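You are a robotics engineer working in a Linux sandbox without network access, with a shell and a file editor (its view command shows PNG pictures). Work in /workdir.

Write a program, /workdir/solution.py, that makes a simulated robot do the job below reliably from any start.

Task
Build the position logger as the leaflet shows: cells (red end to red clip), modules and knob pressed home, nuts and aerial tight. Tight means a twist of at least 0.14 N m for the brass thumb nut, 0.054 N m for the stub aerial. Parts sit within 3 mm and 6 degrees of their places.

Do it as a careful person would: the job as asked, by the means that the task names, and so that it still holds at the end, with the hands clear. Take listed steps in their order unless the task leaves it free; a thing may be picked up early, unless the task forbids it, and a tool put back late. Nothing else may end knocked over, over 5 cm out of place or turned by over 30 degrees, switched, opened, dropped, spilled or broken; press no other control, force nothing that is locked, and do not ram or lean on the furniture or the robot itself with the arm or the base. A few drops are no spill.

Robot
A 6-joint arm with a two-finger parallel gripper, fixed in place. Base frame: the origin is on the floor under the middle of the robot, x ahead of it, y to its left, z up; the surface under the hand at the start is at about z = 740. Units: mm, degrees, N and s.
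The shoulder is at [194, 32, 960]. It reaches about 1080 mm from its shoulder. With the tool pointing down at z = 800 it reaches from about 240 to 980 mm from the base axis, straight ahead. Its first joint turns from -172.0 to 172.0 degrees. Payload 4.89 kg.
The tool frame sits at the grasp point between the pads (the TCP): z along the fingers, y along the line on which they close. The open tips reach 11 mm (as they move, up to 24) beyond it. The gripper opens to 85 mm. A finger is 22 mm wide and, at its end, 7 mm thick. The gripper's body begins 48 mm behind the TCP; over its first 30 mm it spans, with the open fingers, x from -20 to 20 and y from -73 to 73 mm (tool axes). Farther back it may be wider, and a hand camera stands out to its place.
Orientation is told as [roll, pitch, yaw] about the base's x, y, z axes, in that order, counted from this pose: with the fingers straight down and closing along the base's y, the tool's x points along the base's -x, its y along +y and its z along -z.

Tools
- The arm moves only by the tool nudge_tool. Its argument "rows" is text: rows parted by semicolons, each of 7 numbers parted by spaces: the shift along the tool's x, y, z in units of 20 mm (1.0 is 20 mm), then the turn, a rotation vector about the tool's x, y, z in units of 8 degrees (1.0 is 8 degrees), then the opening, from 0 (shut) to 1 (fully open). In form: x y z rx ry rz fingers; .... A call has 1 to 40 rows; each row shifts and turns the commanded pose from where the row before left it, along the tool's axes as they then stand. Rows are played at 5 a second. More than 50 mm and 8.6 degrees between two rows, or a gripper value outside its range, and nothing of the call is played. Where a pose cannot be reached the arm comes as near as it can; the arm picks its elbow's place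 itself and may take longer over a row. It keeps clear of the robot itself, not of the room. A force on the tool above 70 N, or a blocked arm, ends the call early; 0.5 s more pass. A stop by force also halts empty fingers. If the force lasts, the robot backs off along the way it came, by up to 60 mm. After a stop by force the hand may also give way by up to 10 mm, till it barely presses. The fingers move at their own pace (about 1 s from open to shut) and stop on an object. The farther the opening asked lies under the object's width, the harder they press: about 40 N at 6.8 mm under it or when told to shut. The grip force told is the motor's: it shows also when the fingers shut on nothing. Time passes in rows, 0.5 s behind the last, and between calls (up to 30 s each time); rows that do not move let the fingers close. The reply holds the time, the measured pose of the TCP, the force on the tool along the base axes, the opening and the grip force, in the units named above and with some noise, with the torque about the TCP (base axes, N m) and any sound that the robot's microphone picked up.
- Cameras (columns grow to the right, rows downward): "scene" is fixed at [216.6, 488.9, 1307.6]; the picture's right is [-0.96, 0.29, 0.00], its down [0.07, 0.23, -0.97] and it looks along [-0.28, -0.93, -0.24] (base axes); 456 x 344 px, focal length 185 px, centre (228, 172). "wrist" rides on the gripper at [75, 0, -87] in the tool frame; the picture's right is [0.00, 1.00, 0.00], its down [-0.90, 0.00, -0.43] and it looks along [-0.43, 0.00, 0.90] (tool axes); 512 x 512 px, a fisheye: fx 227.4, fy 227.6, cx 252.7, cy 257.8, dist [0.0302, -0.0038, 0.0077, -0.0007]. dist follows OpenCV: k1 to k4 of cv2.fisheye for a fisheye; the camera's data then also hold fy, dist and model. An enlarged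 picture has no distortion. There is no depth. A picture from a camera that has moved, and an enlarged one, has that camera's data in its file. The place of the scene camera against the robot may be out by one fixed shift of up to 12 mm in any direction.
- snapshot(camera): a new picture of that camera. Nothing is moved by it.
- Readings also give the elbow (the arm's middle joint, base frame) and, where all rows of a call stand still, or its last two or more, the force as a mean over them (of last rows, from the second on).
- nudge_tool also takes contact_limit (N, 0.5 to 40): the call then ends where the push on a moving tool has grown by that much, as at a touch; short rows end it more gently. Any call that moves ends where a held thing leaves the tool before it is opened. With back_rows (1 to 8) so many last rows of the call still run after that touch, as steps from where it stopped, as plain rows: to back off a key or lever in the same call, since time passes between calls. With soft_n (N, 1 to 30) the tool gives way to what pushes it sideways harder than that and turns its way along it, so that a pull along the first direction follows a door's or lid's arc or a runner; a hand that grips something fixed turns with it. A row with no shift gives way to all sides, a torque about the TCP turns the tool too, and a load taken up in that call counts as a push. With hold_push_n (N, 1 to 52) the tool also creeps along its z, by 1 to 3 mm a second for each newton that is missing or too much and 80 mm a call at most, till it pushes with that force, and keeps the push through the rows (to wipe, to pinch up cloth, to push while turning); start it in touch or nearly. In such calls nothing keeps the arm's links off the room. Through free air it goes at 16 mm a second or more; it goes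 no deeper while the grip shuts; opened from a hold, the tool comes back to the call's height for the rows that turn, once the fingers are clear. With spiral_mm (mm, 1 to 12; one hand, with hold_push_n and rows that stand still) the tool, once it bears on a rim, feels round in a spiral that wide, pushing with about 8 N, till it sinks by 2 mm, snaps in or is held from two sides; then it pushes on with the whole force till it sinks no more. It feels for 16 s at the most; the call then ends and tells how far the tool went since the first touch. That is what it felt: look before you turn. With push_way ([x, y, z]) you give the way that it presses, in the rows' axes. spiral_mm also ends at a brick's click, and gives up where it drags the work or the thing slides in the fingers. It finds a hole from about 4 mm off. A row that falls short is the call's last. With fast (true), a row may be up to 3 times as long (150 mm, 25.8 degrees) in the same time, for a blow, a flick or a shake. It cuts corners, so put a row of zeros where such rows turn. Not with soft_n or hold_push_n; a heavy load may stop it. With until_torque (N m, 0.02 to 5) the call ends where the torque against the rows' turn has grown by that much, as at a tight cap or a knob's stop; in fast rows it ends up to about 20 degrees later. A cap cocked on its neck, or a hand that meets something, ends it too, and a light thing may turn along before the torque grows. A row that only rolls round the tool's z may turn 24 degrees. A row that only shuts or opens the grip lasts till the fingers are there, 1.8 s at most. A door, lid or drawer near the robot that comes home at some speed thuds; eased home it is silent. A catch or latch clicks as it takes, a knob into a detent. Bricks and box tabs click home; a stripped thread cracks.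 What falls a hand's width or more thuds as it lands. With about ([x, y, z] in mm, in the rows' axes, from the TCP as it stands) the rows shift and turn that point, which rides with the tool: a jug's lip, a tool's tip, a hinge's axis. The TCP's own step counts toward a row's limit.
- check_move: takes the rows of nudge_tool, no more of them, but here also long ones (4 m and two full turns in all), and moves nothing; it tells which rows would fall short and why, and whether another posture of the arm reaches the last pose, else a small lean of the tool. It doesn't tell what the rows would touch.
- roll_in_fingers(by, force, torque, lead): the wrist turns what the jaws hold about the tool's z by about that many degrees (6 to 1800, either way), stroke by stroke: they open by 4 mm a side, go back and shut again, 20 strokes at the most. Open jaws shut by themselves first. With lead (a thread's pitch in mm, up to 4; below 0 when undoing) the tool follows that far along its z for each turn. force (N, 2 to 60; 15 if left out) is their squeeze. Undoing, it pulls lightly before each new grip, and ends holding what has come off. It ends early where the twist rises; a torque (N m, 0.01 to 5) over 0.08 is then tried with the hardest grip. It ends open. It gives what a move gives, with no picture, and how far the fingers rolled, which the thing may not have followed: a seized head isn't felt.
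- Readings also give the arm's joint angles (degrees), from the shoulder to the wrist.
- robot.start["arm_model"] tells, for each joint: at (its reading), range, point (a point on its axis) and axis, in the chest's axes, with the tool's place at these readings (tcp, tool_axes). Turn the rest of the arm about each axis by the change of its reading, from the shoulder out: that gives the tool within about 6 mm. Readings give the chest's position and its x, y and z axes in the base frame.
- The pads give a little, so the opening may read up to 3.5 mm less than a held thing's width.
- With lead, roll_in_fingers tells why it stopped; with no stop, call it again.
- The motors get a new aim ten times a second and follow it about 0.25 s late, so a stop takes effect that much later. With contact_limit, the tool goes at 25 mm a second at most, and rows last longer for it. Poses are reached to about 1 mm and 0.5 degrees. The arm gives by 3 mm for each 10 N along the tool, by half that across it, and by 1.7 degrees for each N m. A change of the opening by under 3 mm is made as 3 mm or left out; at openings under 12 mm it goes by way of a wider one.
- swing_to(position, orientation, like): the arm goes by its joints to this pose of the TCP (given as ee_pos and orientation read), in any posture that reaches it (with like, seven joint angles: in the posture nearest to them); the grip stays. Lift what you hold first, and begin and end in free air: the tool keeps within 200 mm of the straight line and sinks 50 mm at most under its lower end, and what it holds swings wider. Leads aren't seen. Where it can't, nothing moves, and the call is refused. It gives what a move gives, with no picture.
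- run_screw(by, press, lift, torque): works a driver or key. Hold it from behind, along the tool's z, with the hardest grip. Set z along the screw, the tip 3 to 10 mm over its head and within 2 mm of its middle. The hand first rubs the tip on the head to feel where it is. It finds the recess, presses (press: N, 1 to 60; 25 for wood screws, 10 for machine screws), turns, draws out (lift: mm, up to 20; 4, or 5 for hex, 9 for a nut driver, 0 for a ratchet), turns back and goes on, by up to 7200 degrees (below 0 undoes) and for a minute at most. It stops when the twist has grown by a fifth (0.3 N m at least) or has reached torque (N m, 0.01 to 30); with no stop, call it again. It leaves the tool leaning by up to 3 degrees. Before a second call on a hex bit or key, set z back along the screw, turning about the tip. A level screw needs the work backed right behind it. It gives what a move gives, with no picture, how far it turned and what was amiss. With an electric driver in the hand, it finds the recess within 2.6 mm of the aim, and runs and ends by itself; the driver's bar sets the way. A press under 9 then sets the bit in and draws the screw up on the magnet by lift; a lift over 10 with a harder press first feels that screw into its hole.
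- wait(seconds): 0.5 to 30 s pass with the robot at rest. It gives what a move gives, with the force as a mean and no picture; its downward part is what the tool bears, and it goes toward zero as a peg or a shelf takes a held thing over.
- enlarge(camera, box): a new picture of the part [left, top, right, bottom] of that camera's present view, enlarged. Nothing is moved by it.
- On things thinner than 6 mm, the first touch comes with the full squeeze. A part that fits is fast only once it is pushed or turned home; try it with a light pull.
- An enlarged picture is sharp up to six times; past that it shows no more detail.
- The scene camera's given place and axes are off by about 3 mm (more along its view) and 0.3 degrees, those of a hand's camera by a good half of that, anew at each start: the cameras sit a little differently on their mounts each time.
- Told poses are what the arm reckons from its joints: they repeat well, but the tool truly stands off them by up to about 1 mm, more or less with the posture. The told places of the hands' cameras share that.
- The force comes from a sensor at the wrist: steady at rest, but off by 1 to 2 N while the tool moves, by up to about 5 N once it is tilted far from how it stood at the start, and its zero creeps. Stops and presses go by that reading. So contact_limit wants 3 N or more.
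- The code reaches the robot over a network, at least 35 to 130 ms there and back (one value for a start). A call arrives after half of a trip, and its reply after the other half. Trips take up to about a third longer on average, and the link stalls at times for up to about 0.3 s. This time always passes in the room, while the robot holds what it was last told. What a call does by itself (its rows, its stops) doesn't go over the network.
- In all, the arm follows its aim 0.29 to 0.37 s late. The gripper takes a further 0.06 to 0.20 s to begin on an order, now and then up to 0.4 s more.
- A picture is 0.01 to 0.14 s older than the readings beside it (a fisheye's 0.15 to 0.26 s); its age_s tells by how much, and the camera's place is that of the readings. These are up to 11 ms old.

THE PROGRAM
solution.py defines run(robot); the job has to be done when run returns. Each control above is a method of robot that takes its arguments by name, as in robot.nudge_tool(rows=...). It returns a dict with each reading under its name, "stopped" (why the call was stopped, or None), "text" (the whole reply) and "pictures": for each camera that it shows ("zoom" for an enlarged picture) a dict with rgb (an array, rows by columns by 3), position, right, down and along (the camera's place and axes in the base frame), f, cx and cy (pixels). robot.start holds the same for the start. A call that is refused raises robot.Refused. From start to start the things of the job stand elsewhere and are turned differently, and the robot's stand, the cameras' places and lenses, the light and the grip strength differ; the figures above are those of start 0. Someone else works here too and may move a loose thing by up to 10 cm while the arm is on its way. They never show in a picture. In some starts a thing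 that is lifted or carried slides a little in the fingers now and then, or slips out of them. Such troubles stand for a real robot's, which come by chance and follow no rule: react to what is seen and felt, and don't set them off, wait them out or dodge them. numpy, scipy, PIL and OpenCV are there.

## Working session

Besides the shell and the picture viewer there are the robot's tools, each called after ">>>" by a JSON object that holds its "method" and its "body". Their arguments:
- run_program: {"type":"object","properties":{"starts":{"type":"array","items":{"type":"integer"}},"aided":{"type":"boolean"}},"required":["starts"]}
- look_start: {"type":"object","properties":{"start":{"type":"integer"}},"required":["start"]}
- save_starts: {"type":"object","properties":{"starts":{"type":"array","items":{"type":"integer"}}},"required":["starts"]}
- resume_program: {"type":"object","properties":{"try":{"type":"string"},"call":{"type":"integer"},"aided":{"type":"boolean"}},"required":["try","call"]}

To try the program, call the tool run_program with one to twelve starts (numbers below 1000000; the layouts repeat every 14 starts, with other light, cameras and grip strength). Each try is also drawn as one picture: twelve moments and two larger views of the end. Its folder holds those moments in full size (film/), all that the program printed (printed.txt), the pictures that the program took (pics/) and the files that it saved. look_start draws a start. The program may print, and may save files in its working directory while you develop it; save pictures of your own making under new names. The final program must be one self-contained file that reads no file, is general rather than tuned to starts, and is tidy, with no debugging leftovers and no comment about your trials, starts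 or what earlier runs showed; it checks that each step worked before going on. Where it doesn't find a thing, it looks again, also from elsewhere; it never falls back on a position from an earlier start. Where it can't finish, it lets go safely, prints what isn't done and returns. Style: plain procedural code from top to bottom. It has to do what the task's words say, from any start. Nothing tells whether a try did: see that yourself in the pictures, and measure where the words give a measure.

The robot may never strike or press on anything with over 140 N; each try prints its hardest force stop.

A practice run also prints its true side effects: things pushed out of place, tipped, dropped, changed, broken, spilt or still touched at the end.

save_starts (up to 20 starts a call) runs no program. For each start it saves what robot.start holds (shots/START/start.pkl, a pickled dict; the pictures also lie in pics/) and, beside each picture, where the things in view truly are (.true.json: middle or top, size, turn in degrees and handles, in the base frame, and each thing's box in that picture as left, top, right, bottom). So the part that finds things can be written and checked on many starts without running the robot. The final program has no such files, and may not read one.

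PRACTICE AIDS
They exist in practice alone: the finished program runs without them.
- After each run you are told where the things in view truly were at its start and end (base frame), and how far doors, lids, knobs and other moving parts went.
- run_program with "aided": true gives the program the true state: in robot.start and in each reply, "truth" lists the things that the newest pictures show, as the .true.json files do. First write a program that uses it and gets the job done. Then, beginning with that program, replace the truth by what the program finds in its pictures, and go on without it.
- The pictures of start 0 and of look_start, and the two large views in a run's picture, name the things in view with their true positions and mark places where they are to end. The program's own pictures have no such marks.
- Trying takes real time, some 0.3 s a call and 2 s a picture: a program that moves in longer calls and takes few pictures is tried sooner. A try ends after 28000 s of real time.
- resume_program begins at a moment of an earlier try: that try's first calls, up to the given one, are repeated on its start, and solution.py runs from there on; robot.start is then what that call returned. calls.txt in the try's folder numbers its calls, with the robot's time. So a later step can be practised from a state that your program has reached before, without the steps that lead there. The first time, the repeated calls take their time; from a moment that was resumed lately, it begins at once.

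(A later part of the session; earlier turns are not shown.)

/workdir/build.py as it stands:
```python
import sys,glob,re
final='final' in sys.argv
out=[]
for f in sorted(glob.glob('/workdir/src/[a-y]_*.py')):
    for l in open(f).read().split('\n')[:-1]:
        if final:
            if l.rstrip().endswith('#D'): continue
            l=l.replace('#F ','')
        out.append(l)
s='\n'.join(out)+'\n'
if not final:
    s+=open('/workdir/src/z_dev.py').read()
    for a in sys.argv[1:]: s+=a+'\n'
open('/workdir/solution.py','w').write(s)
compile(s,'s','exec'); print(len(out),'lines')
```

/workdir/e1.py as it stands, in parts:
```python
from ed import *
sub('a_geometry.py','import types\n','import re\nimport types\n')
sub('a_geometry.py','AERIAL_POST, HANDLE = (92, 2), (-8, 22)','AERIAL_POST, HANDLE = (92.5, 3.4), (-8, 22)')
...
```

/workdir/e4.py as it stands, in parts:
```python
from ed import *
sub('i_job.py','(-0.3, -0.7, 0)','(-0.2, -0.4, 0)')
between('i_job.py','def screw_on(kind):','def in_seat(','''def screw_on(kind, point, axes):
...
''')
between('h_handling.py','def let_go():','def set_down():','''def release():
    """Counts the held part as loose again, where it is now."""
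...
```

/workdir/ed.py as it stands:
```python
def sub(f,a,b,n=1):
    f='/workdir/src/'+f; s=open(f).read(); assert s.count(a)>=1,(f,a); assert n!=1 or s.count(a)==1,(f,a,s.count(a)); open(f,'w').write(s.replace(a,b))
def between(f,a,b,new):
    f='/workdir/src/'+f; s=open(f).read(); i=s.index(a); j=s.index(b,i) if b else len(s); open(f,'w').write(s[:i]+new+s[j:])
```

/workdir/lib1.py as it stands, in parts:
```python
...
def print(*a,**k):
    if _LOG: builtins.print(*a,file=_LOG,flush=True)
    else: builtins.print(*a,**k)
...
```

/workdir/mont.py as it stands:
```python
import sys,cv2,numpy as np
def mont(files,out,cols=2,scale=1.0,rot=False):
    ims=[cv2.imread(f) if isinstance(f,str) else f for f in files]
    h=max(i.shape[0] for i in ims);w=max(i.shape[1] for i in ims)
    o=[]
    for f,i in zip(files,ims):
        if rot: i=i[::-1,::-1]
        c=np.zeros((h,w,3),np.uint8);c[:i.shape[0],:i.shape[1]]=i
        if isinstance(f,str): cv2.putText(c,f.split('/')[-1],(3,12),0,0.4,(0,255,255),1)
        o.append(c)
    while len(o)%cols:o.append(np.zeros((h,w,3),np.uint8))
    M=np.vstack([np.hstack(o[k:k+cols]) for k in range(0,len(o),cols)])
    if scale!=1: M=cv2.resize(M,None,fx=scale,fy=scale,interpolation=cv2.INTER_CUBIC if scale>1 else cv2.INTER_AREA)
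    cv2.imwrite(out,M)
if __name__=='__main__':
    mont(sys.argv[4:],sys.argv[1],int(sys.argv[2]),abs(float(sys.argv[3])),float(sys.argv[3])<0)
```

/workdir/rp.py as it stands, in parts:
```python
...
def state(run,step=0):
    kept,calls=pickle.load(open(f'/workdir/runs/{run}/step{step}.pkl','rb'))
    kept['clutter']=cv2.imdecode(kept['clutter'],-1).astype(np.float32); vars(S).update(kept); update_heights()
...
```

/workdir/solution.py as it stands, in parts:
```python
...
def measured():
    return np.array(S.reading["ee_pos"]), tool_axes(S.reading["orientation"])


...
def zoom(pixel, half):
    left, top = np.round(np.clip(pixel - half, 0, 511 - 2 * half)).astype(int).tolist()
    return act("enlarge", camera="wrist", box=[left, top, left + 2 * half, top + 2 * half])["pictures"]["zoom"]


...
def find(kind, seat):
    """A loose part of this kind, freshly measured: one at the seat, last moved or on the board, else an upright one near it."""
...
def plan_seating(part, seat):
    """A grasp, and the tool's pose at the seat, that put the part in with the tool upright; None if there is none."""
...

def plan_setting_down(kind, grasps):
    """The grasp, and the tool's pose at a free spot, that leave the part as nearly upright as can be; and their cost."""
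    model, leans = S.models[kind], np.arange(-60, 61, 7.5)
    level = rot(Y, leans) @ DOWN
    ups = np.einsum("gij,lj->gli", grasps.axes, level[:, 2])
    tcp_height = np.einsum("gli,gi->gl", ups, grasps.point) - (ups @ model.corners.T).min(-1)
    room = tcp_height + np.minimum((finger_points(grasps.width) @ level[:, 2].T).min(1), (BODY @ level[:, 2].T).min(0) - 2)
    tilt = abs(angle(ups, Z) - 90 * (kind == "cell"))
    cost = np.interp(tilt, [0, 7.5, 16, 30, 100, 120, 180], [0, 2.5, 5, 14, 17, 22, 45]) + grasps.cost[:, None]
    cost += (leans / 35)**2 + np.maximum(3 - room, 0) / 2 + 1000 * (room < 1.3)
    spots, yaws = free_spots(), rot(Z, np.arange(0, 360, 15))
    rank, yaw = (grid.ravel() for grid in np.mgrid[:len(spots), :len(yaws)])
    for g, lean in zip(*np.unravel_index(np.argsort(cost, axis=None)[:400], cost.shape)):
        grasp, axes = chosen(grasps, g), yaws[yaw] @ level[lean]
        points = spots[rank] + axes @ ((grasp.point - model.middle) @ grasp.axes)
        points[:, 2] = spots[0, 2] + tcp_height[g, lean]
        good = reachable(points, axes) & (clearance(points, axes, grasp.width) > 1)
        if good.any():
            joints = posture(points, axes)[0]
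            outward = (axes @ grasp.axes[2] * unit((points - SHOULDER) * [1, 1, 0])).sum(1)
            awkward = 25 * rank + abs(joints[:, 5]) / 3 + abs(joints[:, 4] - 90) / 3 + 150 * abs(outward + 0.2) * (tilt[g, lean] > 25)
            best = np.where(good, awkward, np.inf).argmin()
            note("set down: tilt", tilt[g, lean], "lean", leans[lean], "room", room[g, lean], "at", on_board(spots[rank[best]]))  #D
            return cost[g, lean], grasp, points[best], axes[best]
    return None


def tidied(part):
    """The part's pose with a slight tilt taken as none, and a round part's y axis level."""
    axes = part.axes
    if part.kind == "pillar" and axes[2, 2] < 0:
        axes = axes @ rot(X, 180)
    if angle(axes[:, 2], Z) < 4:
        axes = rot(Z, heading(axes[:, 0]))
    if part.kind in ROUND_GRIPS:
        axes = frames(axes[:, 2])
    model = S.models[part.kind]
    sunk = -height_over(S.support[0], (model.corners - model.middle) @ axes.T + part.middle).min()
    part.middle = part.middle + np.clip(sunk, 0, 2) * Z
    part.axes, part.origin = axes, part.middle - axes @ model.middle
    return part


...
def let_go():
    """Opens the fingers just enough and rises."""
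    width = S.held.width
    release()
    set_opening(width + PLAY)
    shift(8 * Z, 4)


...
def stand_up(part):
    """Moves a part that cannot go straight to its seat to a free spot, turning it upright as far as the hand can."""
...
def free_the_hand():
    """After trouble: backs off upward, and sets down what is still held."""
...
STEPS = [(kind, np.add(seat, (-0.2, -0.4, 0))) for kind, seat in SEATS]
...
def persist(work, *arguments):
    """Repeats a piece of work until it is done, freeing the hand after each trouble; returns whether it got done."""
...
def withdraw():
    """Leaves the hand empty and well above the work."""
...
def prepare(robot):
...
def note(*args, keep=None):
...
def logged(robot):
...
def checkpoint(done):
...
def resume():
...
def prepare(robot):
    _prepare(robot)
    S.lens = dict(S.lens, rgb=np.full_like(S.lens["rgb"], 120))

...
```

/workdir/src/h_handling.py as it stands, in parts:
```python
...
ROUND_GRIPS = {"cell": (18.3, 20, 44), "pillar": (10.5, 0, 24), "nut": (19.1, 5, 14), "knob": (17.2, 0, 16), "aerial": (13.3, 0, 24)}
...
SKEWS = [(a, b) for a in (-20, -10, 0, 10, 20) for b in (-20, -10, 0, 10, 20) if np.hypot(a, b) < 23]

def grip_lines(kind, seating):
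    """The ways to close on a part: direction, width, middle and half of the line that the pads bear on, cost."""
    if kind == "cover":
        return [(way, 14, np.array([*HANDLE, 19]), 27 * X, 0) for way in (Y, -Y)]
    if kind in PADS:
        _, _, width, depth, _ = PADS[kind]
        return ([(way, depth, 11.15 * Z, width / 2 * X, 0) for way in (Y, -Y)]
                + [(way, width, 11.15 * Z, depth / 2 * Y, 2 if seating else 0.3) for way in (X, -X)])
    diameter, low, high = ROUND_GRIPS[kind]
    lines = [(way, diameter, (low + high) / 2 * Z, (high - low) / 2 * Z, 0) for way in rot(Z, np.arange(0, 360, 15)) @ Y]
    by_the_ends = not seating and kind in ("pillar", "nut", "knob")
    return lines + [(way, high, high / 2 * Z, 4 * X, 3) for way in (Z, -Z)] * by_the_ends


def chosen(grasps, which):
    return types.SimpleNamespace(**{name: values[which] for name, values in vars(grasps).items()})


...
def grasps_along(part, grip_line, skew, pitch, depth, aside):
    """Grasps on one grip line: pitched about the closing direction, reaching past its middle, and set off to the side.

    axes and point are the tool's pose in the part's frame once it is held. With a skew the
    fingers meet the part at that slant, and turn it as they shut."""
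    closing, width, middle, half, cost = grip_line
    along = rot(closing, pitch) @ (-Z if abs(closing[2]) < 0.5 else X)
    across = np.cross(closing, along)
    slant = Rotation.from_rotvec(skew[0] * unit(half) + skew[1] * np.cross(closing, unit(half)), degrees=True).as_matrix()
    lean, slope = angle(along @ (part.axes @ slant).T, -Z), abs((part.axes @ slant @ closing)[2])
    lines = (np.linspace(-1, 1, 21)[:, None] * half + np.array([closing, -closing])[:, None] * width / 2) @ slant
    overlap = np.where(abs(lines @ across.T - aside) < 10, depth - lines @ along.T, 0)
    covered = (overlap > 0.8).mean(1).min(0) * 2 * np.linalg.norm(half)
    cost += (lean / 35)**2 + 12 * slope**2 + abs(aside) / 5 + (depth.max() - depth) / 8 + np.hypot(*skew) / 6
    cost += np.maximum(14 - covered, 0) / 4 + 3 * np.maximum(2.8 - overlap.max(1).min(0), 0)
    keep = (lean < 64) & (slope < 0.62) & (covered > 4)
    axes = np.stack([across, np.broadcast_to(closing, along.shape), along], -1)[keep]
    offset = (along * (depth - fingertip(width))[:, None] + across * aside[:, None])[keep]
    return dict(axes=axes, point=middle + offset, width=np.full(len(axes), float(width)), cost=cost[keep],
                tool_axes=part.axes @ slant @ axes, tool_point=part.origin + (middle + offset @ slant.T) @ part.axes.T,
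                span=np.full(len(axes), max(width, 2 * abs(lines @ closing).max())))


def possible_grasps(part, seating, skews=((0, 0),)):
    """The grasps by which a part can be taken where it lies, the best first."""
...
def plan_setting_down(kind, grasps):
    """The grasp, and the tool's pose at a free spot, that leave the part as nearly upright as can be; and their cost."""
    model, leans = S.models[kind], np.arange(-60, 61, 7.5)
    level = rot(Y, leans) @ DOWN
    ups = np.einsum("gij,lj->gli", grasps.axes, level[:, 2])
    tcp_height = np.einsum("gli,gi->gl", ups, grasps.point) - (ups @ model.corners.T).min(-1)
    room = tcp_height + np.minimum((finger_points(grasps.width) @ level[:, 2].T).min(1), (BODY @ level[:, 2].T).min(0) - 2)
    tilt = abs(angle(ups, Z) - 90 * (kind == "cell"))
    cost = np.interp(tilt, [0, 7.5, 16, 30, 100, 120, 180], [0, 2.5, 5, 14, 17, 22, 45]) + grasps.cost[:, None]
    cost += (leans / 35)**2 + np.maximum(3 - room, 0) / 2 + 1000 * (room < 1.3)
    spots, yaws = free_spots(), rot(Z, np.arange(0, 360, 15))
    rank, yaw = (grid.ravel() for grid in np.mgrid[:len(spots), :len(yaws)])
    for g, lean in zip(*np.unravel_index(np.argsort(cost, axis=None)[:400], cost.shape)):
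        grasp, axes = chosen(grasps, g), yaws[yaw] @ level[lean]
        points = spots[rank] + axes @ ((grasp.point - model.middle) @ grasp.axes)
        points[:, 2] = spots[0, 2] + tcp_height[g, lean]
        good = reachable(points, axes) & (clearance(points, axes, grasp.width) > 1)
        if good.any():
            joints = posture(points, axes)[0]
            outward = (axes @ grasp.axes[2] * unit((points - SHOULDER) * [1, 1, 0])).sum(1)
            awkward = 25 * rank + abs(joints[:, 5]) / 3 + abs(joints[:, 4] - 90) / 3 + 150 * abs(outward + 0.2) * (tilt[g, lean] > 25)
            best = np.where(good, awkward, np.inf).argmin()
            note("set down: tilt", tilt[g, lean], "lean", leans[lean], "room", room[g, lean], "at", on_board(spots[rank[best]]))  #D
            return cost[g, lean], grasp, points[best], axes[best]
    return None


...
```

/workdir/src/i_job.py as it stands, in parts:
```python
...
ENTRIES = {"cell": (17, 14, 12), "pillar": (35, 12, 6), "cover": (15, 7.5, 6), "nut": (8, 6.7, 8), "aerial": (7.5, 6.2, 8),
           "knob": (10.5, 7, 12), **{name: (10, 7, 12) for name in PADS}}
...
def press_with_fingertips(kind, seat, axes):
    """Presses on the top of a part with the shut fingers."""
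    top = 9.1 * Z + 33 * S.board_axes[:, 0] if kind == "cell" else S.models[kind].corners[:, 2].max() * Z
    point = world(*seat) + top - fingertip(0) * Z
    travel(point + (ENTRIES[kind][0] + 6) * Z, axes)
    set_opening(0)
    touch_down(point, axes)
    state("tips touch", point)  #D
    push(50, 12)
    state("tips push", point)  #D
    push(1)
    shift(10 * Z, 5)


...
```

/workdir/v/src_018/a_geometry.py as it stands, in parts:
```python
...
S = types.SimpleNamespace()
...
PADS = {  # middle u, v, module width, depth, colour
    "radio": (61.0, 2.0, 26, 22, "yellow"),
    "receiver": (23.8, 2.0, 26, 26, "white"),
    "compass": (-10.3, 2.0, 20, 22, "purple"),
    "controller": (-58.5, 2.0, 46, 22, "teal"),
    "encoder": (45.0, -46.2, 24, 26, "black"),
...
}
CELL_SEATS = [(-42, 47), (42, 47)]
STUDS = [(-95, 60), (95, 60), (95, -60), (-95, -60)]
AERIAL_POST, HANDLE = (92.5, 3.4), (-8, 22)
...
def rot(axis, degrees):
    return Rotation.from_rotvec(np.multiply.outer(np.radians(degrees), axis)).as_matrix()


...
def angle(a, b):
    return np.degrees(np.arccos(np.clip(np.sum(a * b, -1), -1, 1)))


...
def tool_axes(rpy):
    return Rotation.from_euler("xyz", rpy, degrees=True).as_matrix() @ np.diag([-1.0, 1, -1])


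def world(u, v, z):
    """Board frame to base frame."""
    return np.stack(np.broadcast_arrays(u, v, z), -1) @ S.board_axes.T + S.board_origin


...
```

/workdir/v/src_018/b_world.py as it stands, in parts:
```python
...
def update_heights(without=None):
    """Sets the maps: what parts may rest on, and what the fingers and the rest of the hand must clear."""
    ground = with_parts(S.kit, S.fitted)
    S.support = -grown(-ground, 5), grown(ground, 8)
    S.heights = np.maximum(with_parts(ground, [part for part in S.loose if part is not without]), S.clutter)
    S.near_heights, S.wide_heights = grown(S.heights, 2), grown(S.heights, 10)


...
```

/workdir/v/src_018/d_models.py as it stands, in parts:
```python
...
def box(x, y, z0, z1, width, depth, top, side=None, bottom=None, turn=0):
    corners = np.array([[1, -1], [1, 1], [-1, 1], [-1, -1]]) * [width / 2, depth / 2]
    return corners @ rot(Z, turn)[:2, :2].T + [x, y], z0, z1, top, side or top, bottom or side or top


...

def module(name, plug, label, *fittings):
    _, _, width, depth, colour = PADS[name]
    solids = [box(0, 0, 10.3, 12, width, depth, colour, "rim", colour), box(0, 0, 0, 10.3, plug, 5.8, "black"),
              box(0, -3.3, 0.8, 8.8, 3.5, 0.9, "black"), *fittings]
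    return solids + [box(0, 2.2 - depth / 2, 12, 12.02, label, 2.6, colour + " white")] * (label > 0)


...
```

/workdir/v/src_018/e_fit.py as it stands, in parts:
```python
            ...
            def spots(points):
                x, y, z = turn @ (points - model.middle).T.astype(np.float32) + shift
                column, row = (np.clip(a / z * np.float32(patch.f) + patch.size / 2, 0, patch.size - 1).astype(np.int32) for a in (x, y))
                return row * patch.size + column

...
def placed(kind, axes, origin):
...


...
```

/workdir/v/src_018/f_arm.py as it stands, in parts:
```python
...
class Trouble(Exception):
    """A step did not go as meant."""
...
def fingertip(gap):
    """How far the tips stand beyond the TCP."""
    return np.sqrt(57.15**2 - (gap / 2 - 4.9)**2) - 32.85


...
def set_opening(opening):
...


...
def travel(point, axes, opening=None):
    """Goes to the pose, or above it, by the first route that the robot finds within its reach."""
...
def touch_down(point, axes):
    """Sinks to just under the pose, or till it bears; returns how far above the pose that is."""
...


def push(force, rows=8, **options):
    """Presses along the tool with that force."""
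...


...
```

```bash
cd /workdir && grep -n "receiver" runs/022_start3/out.txt | cut -c1-200 | head -12; cat > t30.py <<'EOF'
import sys,time
sys.argv=['x']
from rp import *
EOF
cat rp.py | head -60
```

```text
21:225 285s identify [178.31 110.92 747.68] receiver [178.5 107.9 748. ] tilt 1 s1547 e0.63 c2.17 lead 1502 [o016]
63:542 666s STEP 3 receiver real 679 
64:554 677s identify [178.5  107.89 747.97] receiver [178.8 108.  747.8] tilt 1 s1630 e0.67 c2.18 lead 1185 [o033]
69:575 705s identify [178.82 108.   748.01] receiver [176.  102.7 758.2] tilt 91 s-423 e0.30 c-2.00 lead 181 [o034]
70:632 758s identify [253.77 149.26 747.41] receiver [253.9 150.6 747.7] tilt 180 s1353 e0.63 c2.11 lead 1353 [o035]
72:641 766s identify [253.89 150.59 747.72] receiver [253.9 150.7 747.6] tilt 180 s1353 e0.62 c2.11 lead 28 [o036]
77:652 782s in hand receiver slide -0.95 y -0.09 turn -3.97 edge 0.53 gap 26.10 [o037]
79:665 804s identify [ 211.31 -107.51  763.26] receiver [199.9 -96.1 758.1] tilt 180 s971 e0.62 c1.17 lead 6 [o038]
80:674 812s identify [199.91 -96.09 758.08] receiver [199.9 -96.1 757.9] tilt 179 s1015 e0.59 c1.38 lead 5 [o039]
85:687 832s in hand receiver slide 0.95 y -0.05 turn 2.44 edge 0.52 gap 26.10 [o040]
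87:700 849s identify [ 210.51 -106.47  763.93] receiver [ 216.2 -112.3  757.7] tilt 45 s940 e0.55 c1.23 lead 4 [o041]
92:713 872s in hand receiver slide -0.31 y 0.22 turn -0.72 edge 0.50 gap 26.10 [o042]
"""replay of run logs"""
import glob,json,pickle,time,os,sys
for f in sorted(glob.glob('/workdir/src/[a-i]_*.py')): exec(compile(''.join('\n' if l.rstrip().endswith('#D') else l.replace('#F ','') for l in open(f)),f,'exec'))
from mont import mont
np.set_printoptions(precision=2,suppress=True,linewidth=200)
S.paints={k:paint_table(v) for k,v in PAINTS.items()}
class M(dict):
    def __missing__(self,k): self[k]=build_model(SOLIDS[k]); return self[k]
S.models=M(); S.kit=kit_heights(); S.kinds=[k for k,_ in STEPS]
S.board_area = grown((S.kit >= BOARD) & rectangle(0, 0, 240, 170), 5)
def state(run,step=0):
    kept,calls=pickle.load(open(f'/workdir/runs/{run}/step{step}.pkl','rb'))
    kept['clutter']=cv2.imdecode(kept['clutter'],-1).astype(np.float32); vars(S).update(kept); update_heights()
def fits(run,tag=None,kind=None,calls=None):
    state(run)
    d=f'/workdir/runs/{run}'
    idx={}
    for f in glob.glob(d+'/pics/*_zoom.json'):
        idx[int(os.path.basename(f).split('_')[0])]=f[:-5]+'.png'
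    shots=[int(l.split()[0]) for l in open(d+'/calls.txt') if 'enlarge' in l]
    files=[idx[k] for k in sorted(idx)]
    idx=dict(zip(shots[::-1],files[::-1])); ks=sorted(idx)
    for call,t,views,pose,held,meas in pickle.load(open(d+'/fits.pkl','rb')):
        if tag and not t.startswith(tag) or kind and pose['kind'] not in kind.split() or calls and call not in calls: continue
        mine=[k for k in ks if k<=call][-len(views):]
        V=[dict(v,rgb=cv2.imread(idx[k])[:,:,::-1].copy()) for v,k in zip(views,mine)]
        yield types.SimpleNamespace(call=call,tag=t,views=V,pose=types.SimpleNamespace(**pose),held=held and types.SimpleNamespace(**held),tool=meas)
def draw(view,pose,half=None,size=300,kind=None):
    m=S.models[kind or pose.kind]; c=project(view,pose.middle); half=half or min((m.radius+5)*view['f']/np.linalg.norm(pose.middle-view['eye']),256); k=size/2/half
    im=cv2.warpAffine(view['rgb'][:,:,::-1].copy(),np.array([[k,0,size/2-k*c[0]],[0,k,size/2-k*c[1]]]),(size,size),flags=cv2.INTER_CUBIC)
    e=visible(m,unit(view['eye']-pose.middle)@pose.axes)[1]>0
    for p in ((project(view,m.edges[e]@pose.axes.T+pose.origin)-c)*k+size/2)[::2]: cv2.circle(im,(int(p[0]*4),int(p[1]*4)),3,(255,0,255),-1,cv2.LINE_AA,2)
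    return im
def describe(p):
    return f"{p.kind} {on_board(p.middle).round(1)} tilt {angle(p.axes[:, 2], Z):.0f} s{p.score:.0f} e{p.edge:.2f} c{p.colour:.2f} lead {getattr(p,'lead',0):.0f}"
def shots(run):
    d=f'/workdir/runs/{run}'
    files=sorted(glob.glob(d+'/pics/*_zoom.json'),key=lambda f:int(os.path.basename(f).split('_')[0]))
    calls=[int(l.split()[0]) for l in open(d+'/calls.txt') if 'enlarge' in l]
    return dict(zip(calls[::-1],files[::-1]))
def view_of(run,call):
    f=shots(run)[call]; j={k:np.array(v) for k,v in json.load(open(f)).items()}
    return calibrated(dict(j,f=float(j['f']),cx=float(j['cx']),cy=float(j['cy']),rgb=cv2.imread(f[:-5]+'.png')[:,:,::-1].copy()))
```

```bash
cd /workdir && cp -r src v/src_022 && cat > e5.py <<'EOF'
from ed import *
sub('i_job.py','world(*seat) + top - fingertip(0) * Z','world(*seat) + top + fingertip(0) * Z')
sub('i_job.py','''    travel(point + (ENTRIES[kind][0] + 6) * Z, axes)
    set_opening(0)
    touch_down(point, axes)
''','''    travel(point + (ENTRIES[kind][0] + 12) * Z, axes)
    set_opening(0)
    if S.reading["finger_gap"] > 3:
        raise Trouble("the fingers did not shut")
    touch_down(point, axes)
''')
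sub('i_job.py','push(50, 12)','push(48, 12)')
between('h_handling.py','def grip_lines(','def chosen(','''def grip_lines(kind, seating):
    """The ways to close on a part: direction, width, middle and half of the line that the pads bear on, cost."""
    if kind == "cover":
        return [(way, 14, np.array([*HANDLE, 19]), 27 * X, 0) for way in (Y, -Y)]
    if kind in PADS:
        _, _, width, depth, _ = PADS[kind]
        return ([(way, depth, 11.15 * Z, width / 2 * X, 0) for way in (Y, -Y)]
                + [(way, width, 11.15 * Z, depth / 2 * Y, 2 if seating else 0.3) for way in (X, -X)]
                + [(way, PLUGS[kind], 5 * Z, 4 * Z, 1.5) for way in (X, -X) if not seating])
    diameter, low, high = ROUND_GRIPS[kind]
    lines = [(way, diameter, (low + high) / 2 * Z, (high - low) / 2 * Z, 0) for way in rot(Z, np.arange(0, 360, 15)) @ Y]
    by_the_ends = not seating and kind in ("pillar", "nut", "knob")
    return lines + [(way, high, high / 2 * Z, 4 * X, 3) for way in (Z, -Z)] * by_the_ends


''')
sub('h_handling.py','''    keep = (lean < 64) & (slope < 0.62) & (covered > 4)
''','''    keep = (lean < 64) & (slope < 0.62) & (covered > 4)
    if width == PLUGS.get(part.kind):
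        deepest = middle[2] + along[:, 2] * depth + across[:, 2] * aside + 11 * abs(across[:, 2])
        keep &= (along[:, 2] > 0) & (deepest < 9.3)
''')
sub('h_handling.py','''    cost = np.interp(tilt, [0, 7.5, 16, 30, 100, 120, 180], [0, 2.5, 5, 14, 17, 22, 45]) + grasps.cost[:, None]
    cost += (leans / 35)**2 + np.maximum(3 - room, 0) / 2 + 1000 * (room < 1.3)
''','''    cost = np.interp(tilt, [0, 7.5, 16, 30, 82, 90, 100, 120, 180], [0, 2.5, 5, 14, 16, 18, 26, 32, 50]) + grasps.cost[:, None]
    drop = np.maximum(1.6 - room, 0) * ((tilt > 60) & (room > -8) & (kind in PADS))
    cost += (leans / 35)**2 + np.maximum(3 - room, 0) / 2 + 1000 * (room + drop < 1.3)
''')
sub('h_handling.py','points[:, 2] = spots[0, 2] + tcp_height[g, lean]','points[:, 2] = spots[0, 2] + tcp_height[g, lean] + drop[g, lean]')
sub('h_handling.py','''    """The grasp, and the tool's pose at a free spot, that leave the part as nearly upright as can be; and their cost."""''',
'''    """The grasp, and the tool's pose at a free spot, that leave the part as nearly upright as can be; and their cost.

    A module that lay on its face is let go on its edge, a few mm up if the fingers need the room, to tip onto its plug."""''')
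import re
f='/workdir/src/d_models.py'; s=open(f).read()
plugs=dict(re.findall(r'module\("(\w+)", ([\d.]+), ',s)); print(plugs)
s=re.sub(r'module\("(\w+)", ([\d.]+), ',r'module("\1", ',s)
s=s.replace('def module(name, plug, label, *fittings):','def module(name, label, *fittings):').replace('box(0, 0, 0, 10.3, plug, 5.8, "black")','box(0, 0, 0, 10.3, PLUGS[name], 5.8, "black")')
open(f,'w').write(s)
sub('a_geometry.py','CELL_SEATS =','PLUGS = {'+', '.join(f'"{k}": {v}' for k,v in plugs.items())+'}\nCELL_SEATS =')
EOF
python e5.py && cat > t30.py <<'EOF'
from rp import *
state('022_start3',3)
S.failed_grasps=[];S.held=None
S.loose=[p for p in S.loose if p.kind!='receiver']
base=list(S.loose)
def plan(part):
    grasps = possible_grasps(part, False)
    if grasps.cost.min(initial=99) > 4: grasps = possible_grasps(part, False, SKEWS)
    return len(grasps.cost) and plan_setting_down(part.kind, chosen(grasps, slice(3000)))
for kind in sys.argv[1:] or PADS:
  for (u,v,z,yaw) in ((200,-96,750,20),(254,150,740,100),(150,-230,740,50)):
    m=S.models[kind]; axes=rot(Z,yaw)@rot(X,180)
    part=placed(kind,axes,world(u,v,z+m.corners[:,2].max())); S.loose=base+[part]; update_heights()
    t=time.time(); p=plan(part)
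    if not p: print(kind,u,v,'NONE'); continue
    c,g,pt,ax=p
    pa=ax@g.axes.T; low=((m.corners-g.point)@pa.T+pt)[:,2].min()-S.board_origin[2]
    print(kind,u,v,f'cost {c:.1f} gcost {g.cost:.1f} width {g.width} picklean {angle(g.tool_axes[:,2],-Z):.0f} setlean {angle(ax[:,2],-Z):.0f} tilt {angle(pa[:,2],Z):.0f} drop {low-750:.1f}',g.point,f'{time.time()-t:.1f}s')
EOF
python t30.py radio receiver compass controller screen charger
```

```text
{'radio': '15.3', 'receiver': '17.8', 'compass': '12.8', 'controller': '25.5', 'encoder': '20.3', 'screen': '22.9', 'charger': '15.3'}
radio 200 -96 cost 27.7 gcost 9.9 width 26.0 picklean 52 setlean 45 tilt 83 drop 0.0 [ 0.   20.96 -8.72] 0.2s
radio 254 150 cost 28.0 gcost 10.3 width 26.0 picklean 52 setlean 45 tilt 83 drop 0.0 [  0.   -20.96  -8.72] 0.2s
radio 150 -230 cost 29.5 gcost 7.8 width 22.0 picklean 30 setlean 60 tilt 90 drop 0.2 [ -9.89   0.   -11.98] 0.6s
receiver 200 -96 cost 26.3 gcost 8.9 width 26.0 picklean 60 setlean 38 tilt 83 drop 0.0 [17.54  0.   -5.91] 0.2s
receiver 254 150 cost 25.8 gcost 6.7 width 26.0 picklean 38 setlean 60 tilt 82 drop 0.0 [  0.   -16.27 -10.05] 0.2s
receiver 150 -230 cost 26.2 gcost 8.9 width 26.0 picklean 60 setlean 37 tilt 83 drop 0.0 [-25.11   0.    -6.81] 0.2s
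compass 200 -96 cost 29.8 gcost 7.8 width 12.8 picklean 45 setlean 45 tilt 90 drop 3.3 [  0.    12.22 -15.7 ] 0.5s
compass 254 150 cost 30.3 gcost 7.2 width 12.8 picklean 38 setlean 60 tilt 82 drop 6.6 [  0.    -9.41 -17.12] 0.6s
compass 150 -230 cost 30.3 gcost 8.5 width 12.8 picklean 45 setlean 53 tilt 82 drop 5.5 [  0.   -12.22 -15.7 ] 0.5s
controller 200 -96 cost 26.8 gcost 9.6 width 22.0 picklean 60 setlean 38 tilt 83 drop 0.0 [ 8.7   0.   -7.73] 0.2s
controller 254 150 cost 26.5 gcost 8.1 width 22.0 picklean 45 setlean 53 tilt 82 drop 0.0 [ 21.9    0.   -10.75] 0.2s
controller 150 -230 cost 26.4 gcost 8.1 width 22.0 picklean 45 setlean 53 tilt 82 drop 0.0 [-21.9    0.   -10.75] 0.2s
screen 200 -96 cost 27.2 gcost 9.8 width 22.9 picklean 60 setlean 38 tilt 83 drop 0.0 [  0.    15.35 -14.26] 0.6s
screen 254 150 cost 27.5 gcost 7.2 width 22.9 picklean 38 setlean 60 tilt 82 drop 1.2 [  0.    -9.19 -16.84] 0.6s
screen 150 -230 cost 27.6 gcost 8.5 width 22.9 picklean 45 setlean 53 tilt 82 drop 0.0 [  0.   -11.97 -15.45] 0.5s
charger 200 -96 cost 27.8 gcost 10.0 width 24.0 picklean 52 setlean 45 tilt 83 drop 0.0 [21.07  0.   -8.8 ] 0.2s
charger 254 150 cost 28.9 gcost 10.2 width 22.0 picklean 52 setlean 45 tilt 83 drop 0.4 [  0.   -16.16  -8.81] 0.2s
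charger 150 -230 cost 27.9 gcost 10.1 width 24.0 picklean 52 setlean 45 tilt 83 drop 0.0 [-21.07   0.    -8.8 ] 0.6s
```

```bash
cd /workdir && sed -n '553,566p' runs/022_start3/calls.txt | cut -c1-260; grep -h "pick lean" runs/018_start*/out.txt runs/015_start*/out.txt | awk '{print $11}' | sort -n | awk '{a[int($1)]++} END{for(k in a) print k, a[k]}' | sort -n; grep -h -B3 "did not close" runs/018_start*/out.txt runs/015_start*/out.txt | cut -c1-200
```

```text
553 677.2 s nudge_tool
554 677.3 s enlarge
555 678.6 s check_move
556 682.7 s nudge_tool
557 683.5 s nudge_tool
558 685.0 s nudge_tool
559 686.3 s nudge_tool
560 687.6 s nudge_tool
561 688.8 s nudge_tool
562 690.1 s nudge_tool
563 691.8 s nudge_tool
564 693.1 s nudge_tool
565 694.4 s nudge_tool
566 694.5 s check_move
0 212
1 109
2 38
3 15
4 15
5 19
6 10
7 11
8 3
13 1
14 1
363 410s identify [305.64 -72.16 756.99] radio [305.2 -72.2 757.7] tilt 0 s1121 e0.70 c1.52 lead 591 [o028]
363 410s pick lean 0.00 width 22.00 opening 30.00 cost 0.48 grasp [ 0.    0.   27.92] 
372 424s gap 0.00 F [-0.6, -0.4, 0.0] 
372 424s TROUBLE the fingers did not close on the part 
--
1136 1806s identify [ 238.57 -218.71  746.89] nut [ 238.6 -218.9  747. ] tilt 1 s671 e0.54 c1.95 lead 96 [o076]
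1136 1806s pick lean 0.00 width 19.10 opening 27.10 cost 2.21 grasp [ 0.    0.   28.61] 
1145 1819s gap 0.00 F [-0.4, 0.8, 0.7] 
1145 1819s TROUBLE the fingers did not close on the part 
--
377 436s set down: tilt 0.00 lean 30.00 room 3.05 at [ 110. -142.  750.] 
377 436s pick lean 30.00 width 22.00 opening 37.57 cost 5.57 grasp [-10.49   0.    29.31] 
386 453s gap 0.00 F [-2.3, 0.6, -1.7] 
386 453s TROUBLE the fingers did not close on the part 
--
1045 2256s !! off [ -5.79  -7.38 -41.61] [-105.8, 8.0, 0.0, 146.1, 126.2, 55.4, 37.7] 
1046 2257s !! off [ -5.49  -7.28 -40.51] [-105.8, 8.2, 0.0, 146.1, 126.4, 55.4, 37.7] 
1046 2258s gap 0.00 F [0.6, 1.5, -3.0] 
1046 2258s TROUBLE nut the fingers did not close on the part 
--
1133 2459s !! off [ -5.39  -7.59 -40.21] [-106.0, 7.3, 0.0, 146.7, 123.5, 56.6, 34.2] 
1134 2460s !! off [ -5.39  -7.59 -40.11] [-105.9, 7.5, 0.0, 146.4, 123.1, 56.7, 34.3] 
1134 2462s gap 0.00 F [-0.2, -4.3, 0.3] 
1134 2462s TROUBLE nut the fingers did not close on the part 
```

```bash
cd /workdir && python build.py 'RESUME=("022_start3",3)' && cat >> solution.py <<'EOF'

def press_home(kind, seat, axes):
    push(1)
    let_go()
    raise Trouble("test")

def run(robot):
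    robot = logged(robot)
    robot.start["pictures"]["wrist"] = robot.snapshot(camera="wrist")["pictures"]["wrist"]
    prepare(robot); done = resume()
    S.point, S.axes = measured(); S.opening = 34
    zoom(np.array([252, 330]), 130)
    set_opening(0)
    note("gap", S.reading["finger_gap"])
    zoom(np.array([252, 330]), 130)
    free_the_hand()
    while done < 4 and checkpoint(done) and persist(fit, *STEPS[done]):
        done += 1
    withdraw()
    note("END", done)
EOF
python undefined.py
```

```text
1677 lines
undefined []
unused ['run', 'run']
logged unused locals {'Refused', 'self', 'start'}
press_home unused locals {'seat', 'axes', 'kind'}
S never set set() S never read set()
```

>>> {"method": "resume_program", "body": {"try": "022_start3", "call": 562}}

```text
start 3: the program ran to its end; ended at 940 s after 195 calls; force stops 0; side effects: none; picture: runs/023_start3/film.png
truly, at the start (base frame, mm): white pillar middle [339.0, -157.0, 752.0], turned 11.0 degrees; white pillar middle [354.0, -116.0, 762.0], turned -18.0 degrees; white pillar middle [337.0, -243.0, 752.0], turned 117.0 degrees; white pillar middle [592.0, -513.0, 762.0], turned 165.0 degrees; clear cover middle [495.0, -95.0, 774.0], turned 0.0 degrees; yellow lithium cell middle [434.0, -240.0, 759.0], turned -90.0 degrees; yellow lithium cell middle [388.0, -240.0, 759.0], turned 90.0 degrees; controller module middle [571.0, -628.0, 748.0], turned 15.0 degrees; compass module middle [577.0, -445.0, 757.0], turned -136.0 degrees; receiver module middle [658.0, -489.0, 748.0], turned -124.0 degrees; radio module middle [579.0, -574.0, 757.0], turned -125.0 degrees; charger module middle [316.0, -425.0, 747.0], turned -1.0 degrees; screen module middle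 [655.0, -582.0, 747.0], turned 86.0 degrees; encoder module middle [463.0, -646.0, 749.0], turned -20.0 degrees; brass thumb nut middle [444.0, -323.0, 757.0], turned -62.0 degrees; brass thumb nut middle [325.0, -213.0, 750.0], turned 93.0 degrees
truly, at the end (base frame, mm): white pillar middle [339.0, -157.0, 752.0], turned 11.0 degrees; white pillar middle [354.0, -116.0, 762.0], turned -18.0 degrees; white pillar middle [337.0, -243.0, 752.0], turned 117.0 degrees; white pillar middle [592.0, -513.0, 762.0], turned 165.0 degrees; clear cover middle [495.0, -95.0, 774.0], turned 0.0 degrees; yellow lithium cell middle [596.0, -268.0, 771.0], turned -90.0 degrees; yellow lithium cell middle [596.0, -352.0, 771.0], turned -90.0 degrees; controller module middle [571.0, -628.0, 748.0], turned 15.0 degrees; compass module middle [577.0, -445.0, 757.0], turned -136.0 degrees; receiver module middle [552.0, -334.0, 768.0], turned -90.0 degrees; radio module middle [551.0, -371.0, 767.0], turned -90.0 degrees; charger module middle [316.0, -425.0, 747.0], turned -1.0 degrees; screen module middle [655.0, -582.0, 747.0], turned 86.0 degrees; encoder module middle [463.0, -646.0, 749.0], turned -20.0 degrees; brass thumb nut middle [444.0, -323.0, 757.0], turned -62.0 degrees; brass thumb nut middle [325.0, -213.0, 750.0], turned 93.0 degrees
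Trying again: test
```

```bash
cd /workdir && cut -c1-220 runs/023_start3/out.txt; ls runs/023_start3/pics | grep png | head -5; python mont.py /tmp/m.png 3 1 $(ls runs/023_start3/pics/*.png | head -3)
```

```text
544 695s gap 0.00 
547 697s STEP 3 receiver real 475 
560 710s identify [178.5  107.89 747.97] receiver [183.7 102.7 757.5] tilt 91 s-440 e0.31 c-1.99 lead 22 [o001]
617 765s identify [253.7  149.77 747.41] receiver [253.9 150.7 747.4] tilt 179 s1392 e0.65 c2.13 lead 1392 [o002]
617 765s survey 1 [] 
626 774s identify [253.89 150.65 747.42] receiver [253.9 150.7 747.2] tilt 180 s1393 e0.64 c2.14 lead 33 [o003]
626 774s set down: tilt 82.50 lean 60.00 room 4.97 at [ 211. -106.  750.] 
626 774s pick lean 37.69 width 26.00 opening 34.00 cost 6.91 grasp [  0.    16.27 -10.05] 
632 782s gap 26.10 F [0.3, -0.1, -2.0] 
633 784s set down: tilt 82.50 lean 60.00 room 4.87 at [ 211. -106.  750.] 
636 790s in hand receiver slide 0.42 y 0.10 turn -1.17 edge 0.51 gap 26.10 [o004]
637 797s down -0.45 touch [0.0, 0.3, -1.2] 
649 812s identify [ 211.36 -106.29  762.17] receiver [ 216.4 -110.8  757.4] tilt 46 s930 e0.55 c1.20 lead 13 [o005]
649 812s set down: tilt 0.00 lean -22.50 room 4.17 at [131. -85. 750.] 
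649 812s pick lean 23.12 width 26.00 opening 34.00 cost 2.00 grasp [ 0.    7.93 30.3 ] 
658 826s gap 26.10 F [-0.2, 0.2, 0.3] 
659 827s set down: tilt 0.00 lean -22.50 room 4.27 at [ 211. -106.  750.] 
662 834s in hand receiver slide 1.08 y 0.50 turn 1.71 edge 0.44 gap 26.10 [o006]
664 838s down 3.21 touch [-0.4, 0.8, -0.2] 
676 850s identify [ 211.31 -105.96  761.23] receiver [ 212.6 -105.2  757.9] tilt 0 s1464 e0.62 c2.01 lead 1001 [o007]
676 850s pick lean 0.00 width 26.00 opening 34.00 cost 0.62 grasp [ 0.    0.   31.57] 
685 863s gap 26.10 F [-0.2, 0.6, -0.1] 
689 869s in hand receiver slide -0.17 y 0.24 turn -0.24 edge 0.52 gap 26.10 [o008]
697 881s    touch w0.10 [-0.04  0.13  7.63] F [0.2, 0.2, 1.3] gap 26.10 
698 890s    spiral [ 0.06 -0.57  5.43] F [0.9, 0.6, 1.9] gap 26.10 the tool went since the first touch: [-0.6, 0.1, -1.8] stopped in row 4: it sank and bears again, or is held from two sides; the commanded pose is now th
701 895s TROUBLE test 
712 906s identify [ 23.88   1.32 773.11] receiver [ 24.    1.6 773.3] tilt 1 s1045 e0.46 c1.66 lead 1713 [o009]
712 906s has entered 
717 918s    tips touch [-0.24 -0.17  5.8 ] F [-0.4, 0.1, 0.6] gap 0.00 
718 921s    tips push [ 0.06 -0.47 -0.5 ] F [-9.7, 10.1, 49.8] gap 0.00 heard: snap 
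730 934s seated receiver [ 0.41 -0.1  -0.03] turned 1.44 edge 0.43 col 1.68 snap True [o010]
736 940s END 4 
612_wrist.png
613_zoom.png
615_zoom.png
621_zoom.png
624_zoom.png
```

View /tmp/m.png

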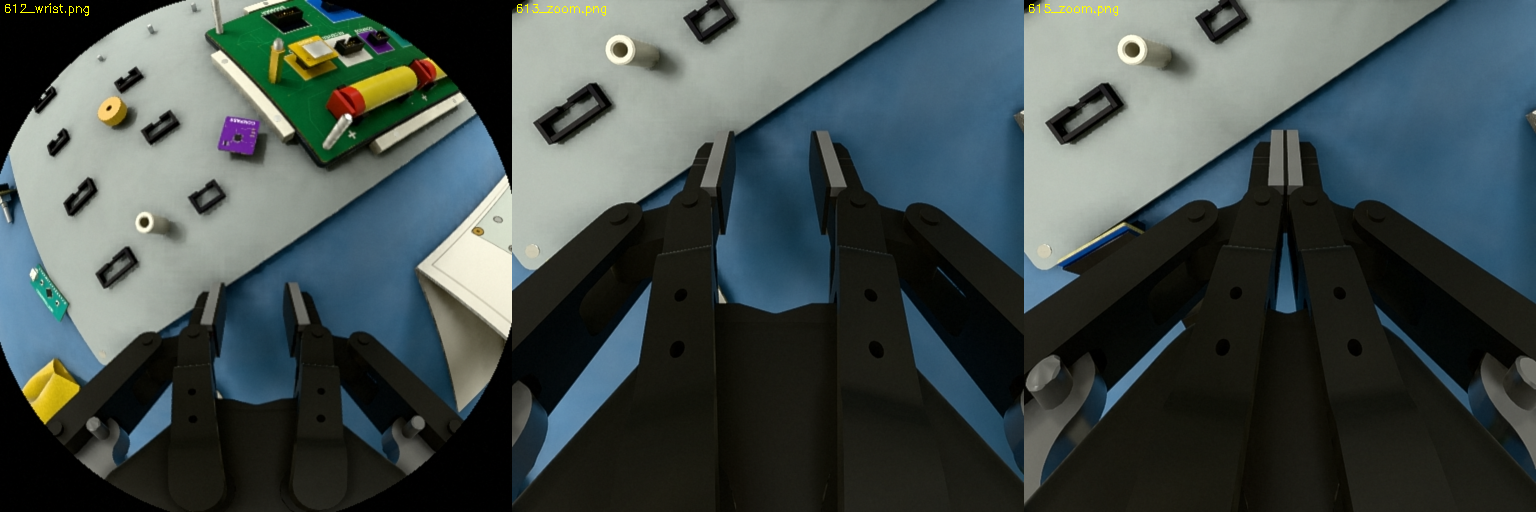

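```bash
cd /workdir && python build.py 'RESUME=("022_start3",3)' && python - <<'EOF'
s=open('solution.py').read()
i=s.index('def plan_setting_down'); j=s.index('def tidied')
f=s[i:j].replace('def plan_setting_down','def plan_flip').replace('tilt = abs(angle(ups, Z) - 90 * (kind == "cell"))','tilt = 180 - angle(ups, Z)').replace('[0, 7.5, 16, 30, 82, 90, 100, 120, 180], [0, 2.5, 5, 14, 16, 18, 26, 32, 50]','[0,15,30,60,70,90,180],[0,2,8,14,24,40,80]').replace('(tilt > 60)','(tilt > 30)')
s+='\n'+f+'''
real_plan = plan_setting_down
def flip_test(kind):
    global plan_setting_down
    seat = dict(STEPS)[kind]
    for n in range(3):
        S.last_moved = part = tidied(find(kind, seat))
        if part.axes[2, 2] < (-0.85 if kind != "aerial" else 0.3):
            break
        plan_setting_down = plan_flip
        try:
            stand_up(part)
        finally:
            plan_setting_down = real_plan
    else:
        S.last_moved = part = tidied(find(kind, seat))
    note("=== FLIPPED", kind)
    return True

def right_test(kind):
    seat = dict(STEPS)[kind]
    S.last_moved = part = tidied(find(kind, seat))
    if plan_seating(part, seat):
        note("=== RIGHT", kind)
        return True
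    stand_up(part)

def run(robot):
    global PATIENCE
    PATIENCE = 260
    robot = logged(robot)
    robot.start["pictures"]["wrist"] = robot.snapshot(camera="wrist")["pictures"]["wrist"]
    prepare(robot); done = resume()
    S.point, S.axes = measured(); S.opening = 34
    free_the_hand()
    for p in S.loose:
        if p.kind == "receiver":
            p.middle = world(254, 150, 747.5); p.origin = p.middle - 8 * Z
    for kind in ("compass", "screen", "controller", "charger", "knob", "aerial", "encoder"):
        persist(flip_test, kind); persist(right_test, kind)
    withdraw()
    note("END", done)
'''
open('solution.py','w').write(s)
EOF
python undefined.py
```

```text
1677 lines
undefined []
unused ['run', 'run']
logged unused locals {'Refused', 'self', 'start'}
flip_test unused locals {'n', 'plan_setting_down'}
run unused locals {'PATIENCE'}
S never set set() S never read set()
```

>>> {"method": "resume_program", "body": {"try": "022_start3", "call": 562}}

```text
start 3: the program ran to its end; ended at 1805 s after 764 calls; force stops 0; side effects: none; picture: runs/024_start3/film.png
truly, at the start (base frame, mm): white pillar middle [339.0, -157.0, 752.0], turned 11.0 degrees; white pillar middle [354.0, -116.0, 762.0], turned -18.0 degrees; white pillar middle [337.0, -243.0, 752.0], turned 117.0 degrees; white pillar middle [592.0, -513.0, 762.0], turned 165.0 degrees; clear cover middle [495.0, -95.0, 774.0], turned 0.0 degrees; yellow lithium cell middle [434.0, -240.0, 759.0], turned -90.0 degrees; yellow lithium cell middle [388.0, -240.0, 759.0], turned 90.0 degrees; controller module middle [571.0, -628.0, 748.0], turned 15.0 degrees; compass module middle [577.0, -445.0, 757.0], turned -136.0 degrees; receiver module middle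 [658.0, -489.0, 748.0], turned -124.0 degrees; radio module middle [579.0, -574.0, 757.0], turned -125.0 degrees; charger module middle [316.0, -425.0, 747.0], turned -1.0 degrees; screen module middle [655.0, -582.0, 747.0], turned 86.0 degrees; encoder module middle [463.0, -646.0, 749.0], turned -20.0 degrees; brass thumb nut middle [444.0, -323.0, 757.0], turned -62.0 degrees; brass thumb nut middle [325.0, -213.0, 750.0], turned 93.0 degrees
truly, at the end (base frame, mm): 
Trying again: the fingers did not close on the part
Trying again: the arm finds no way there
```

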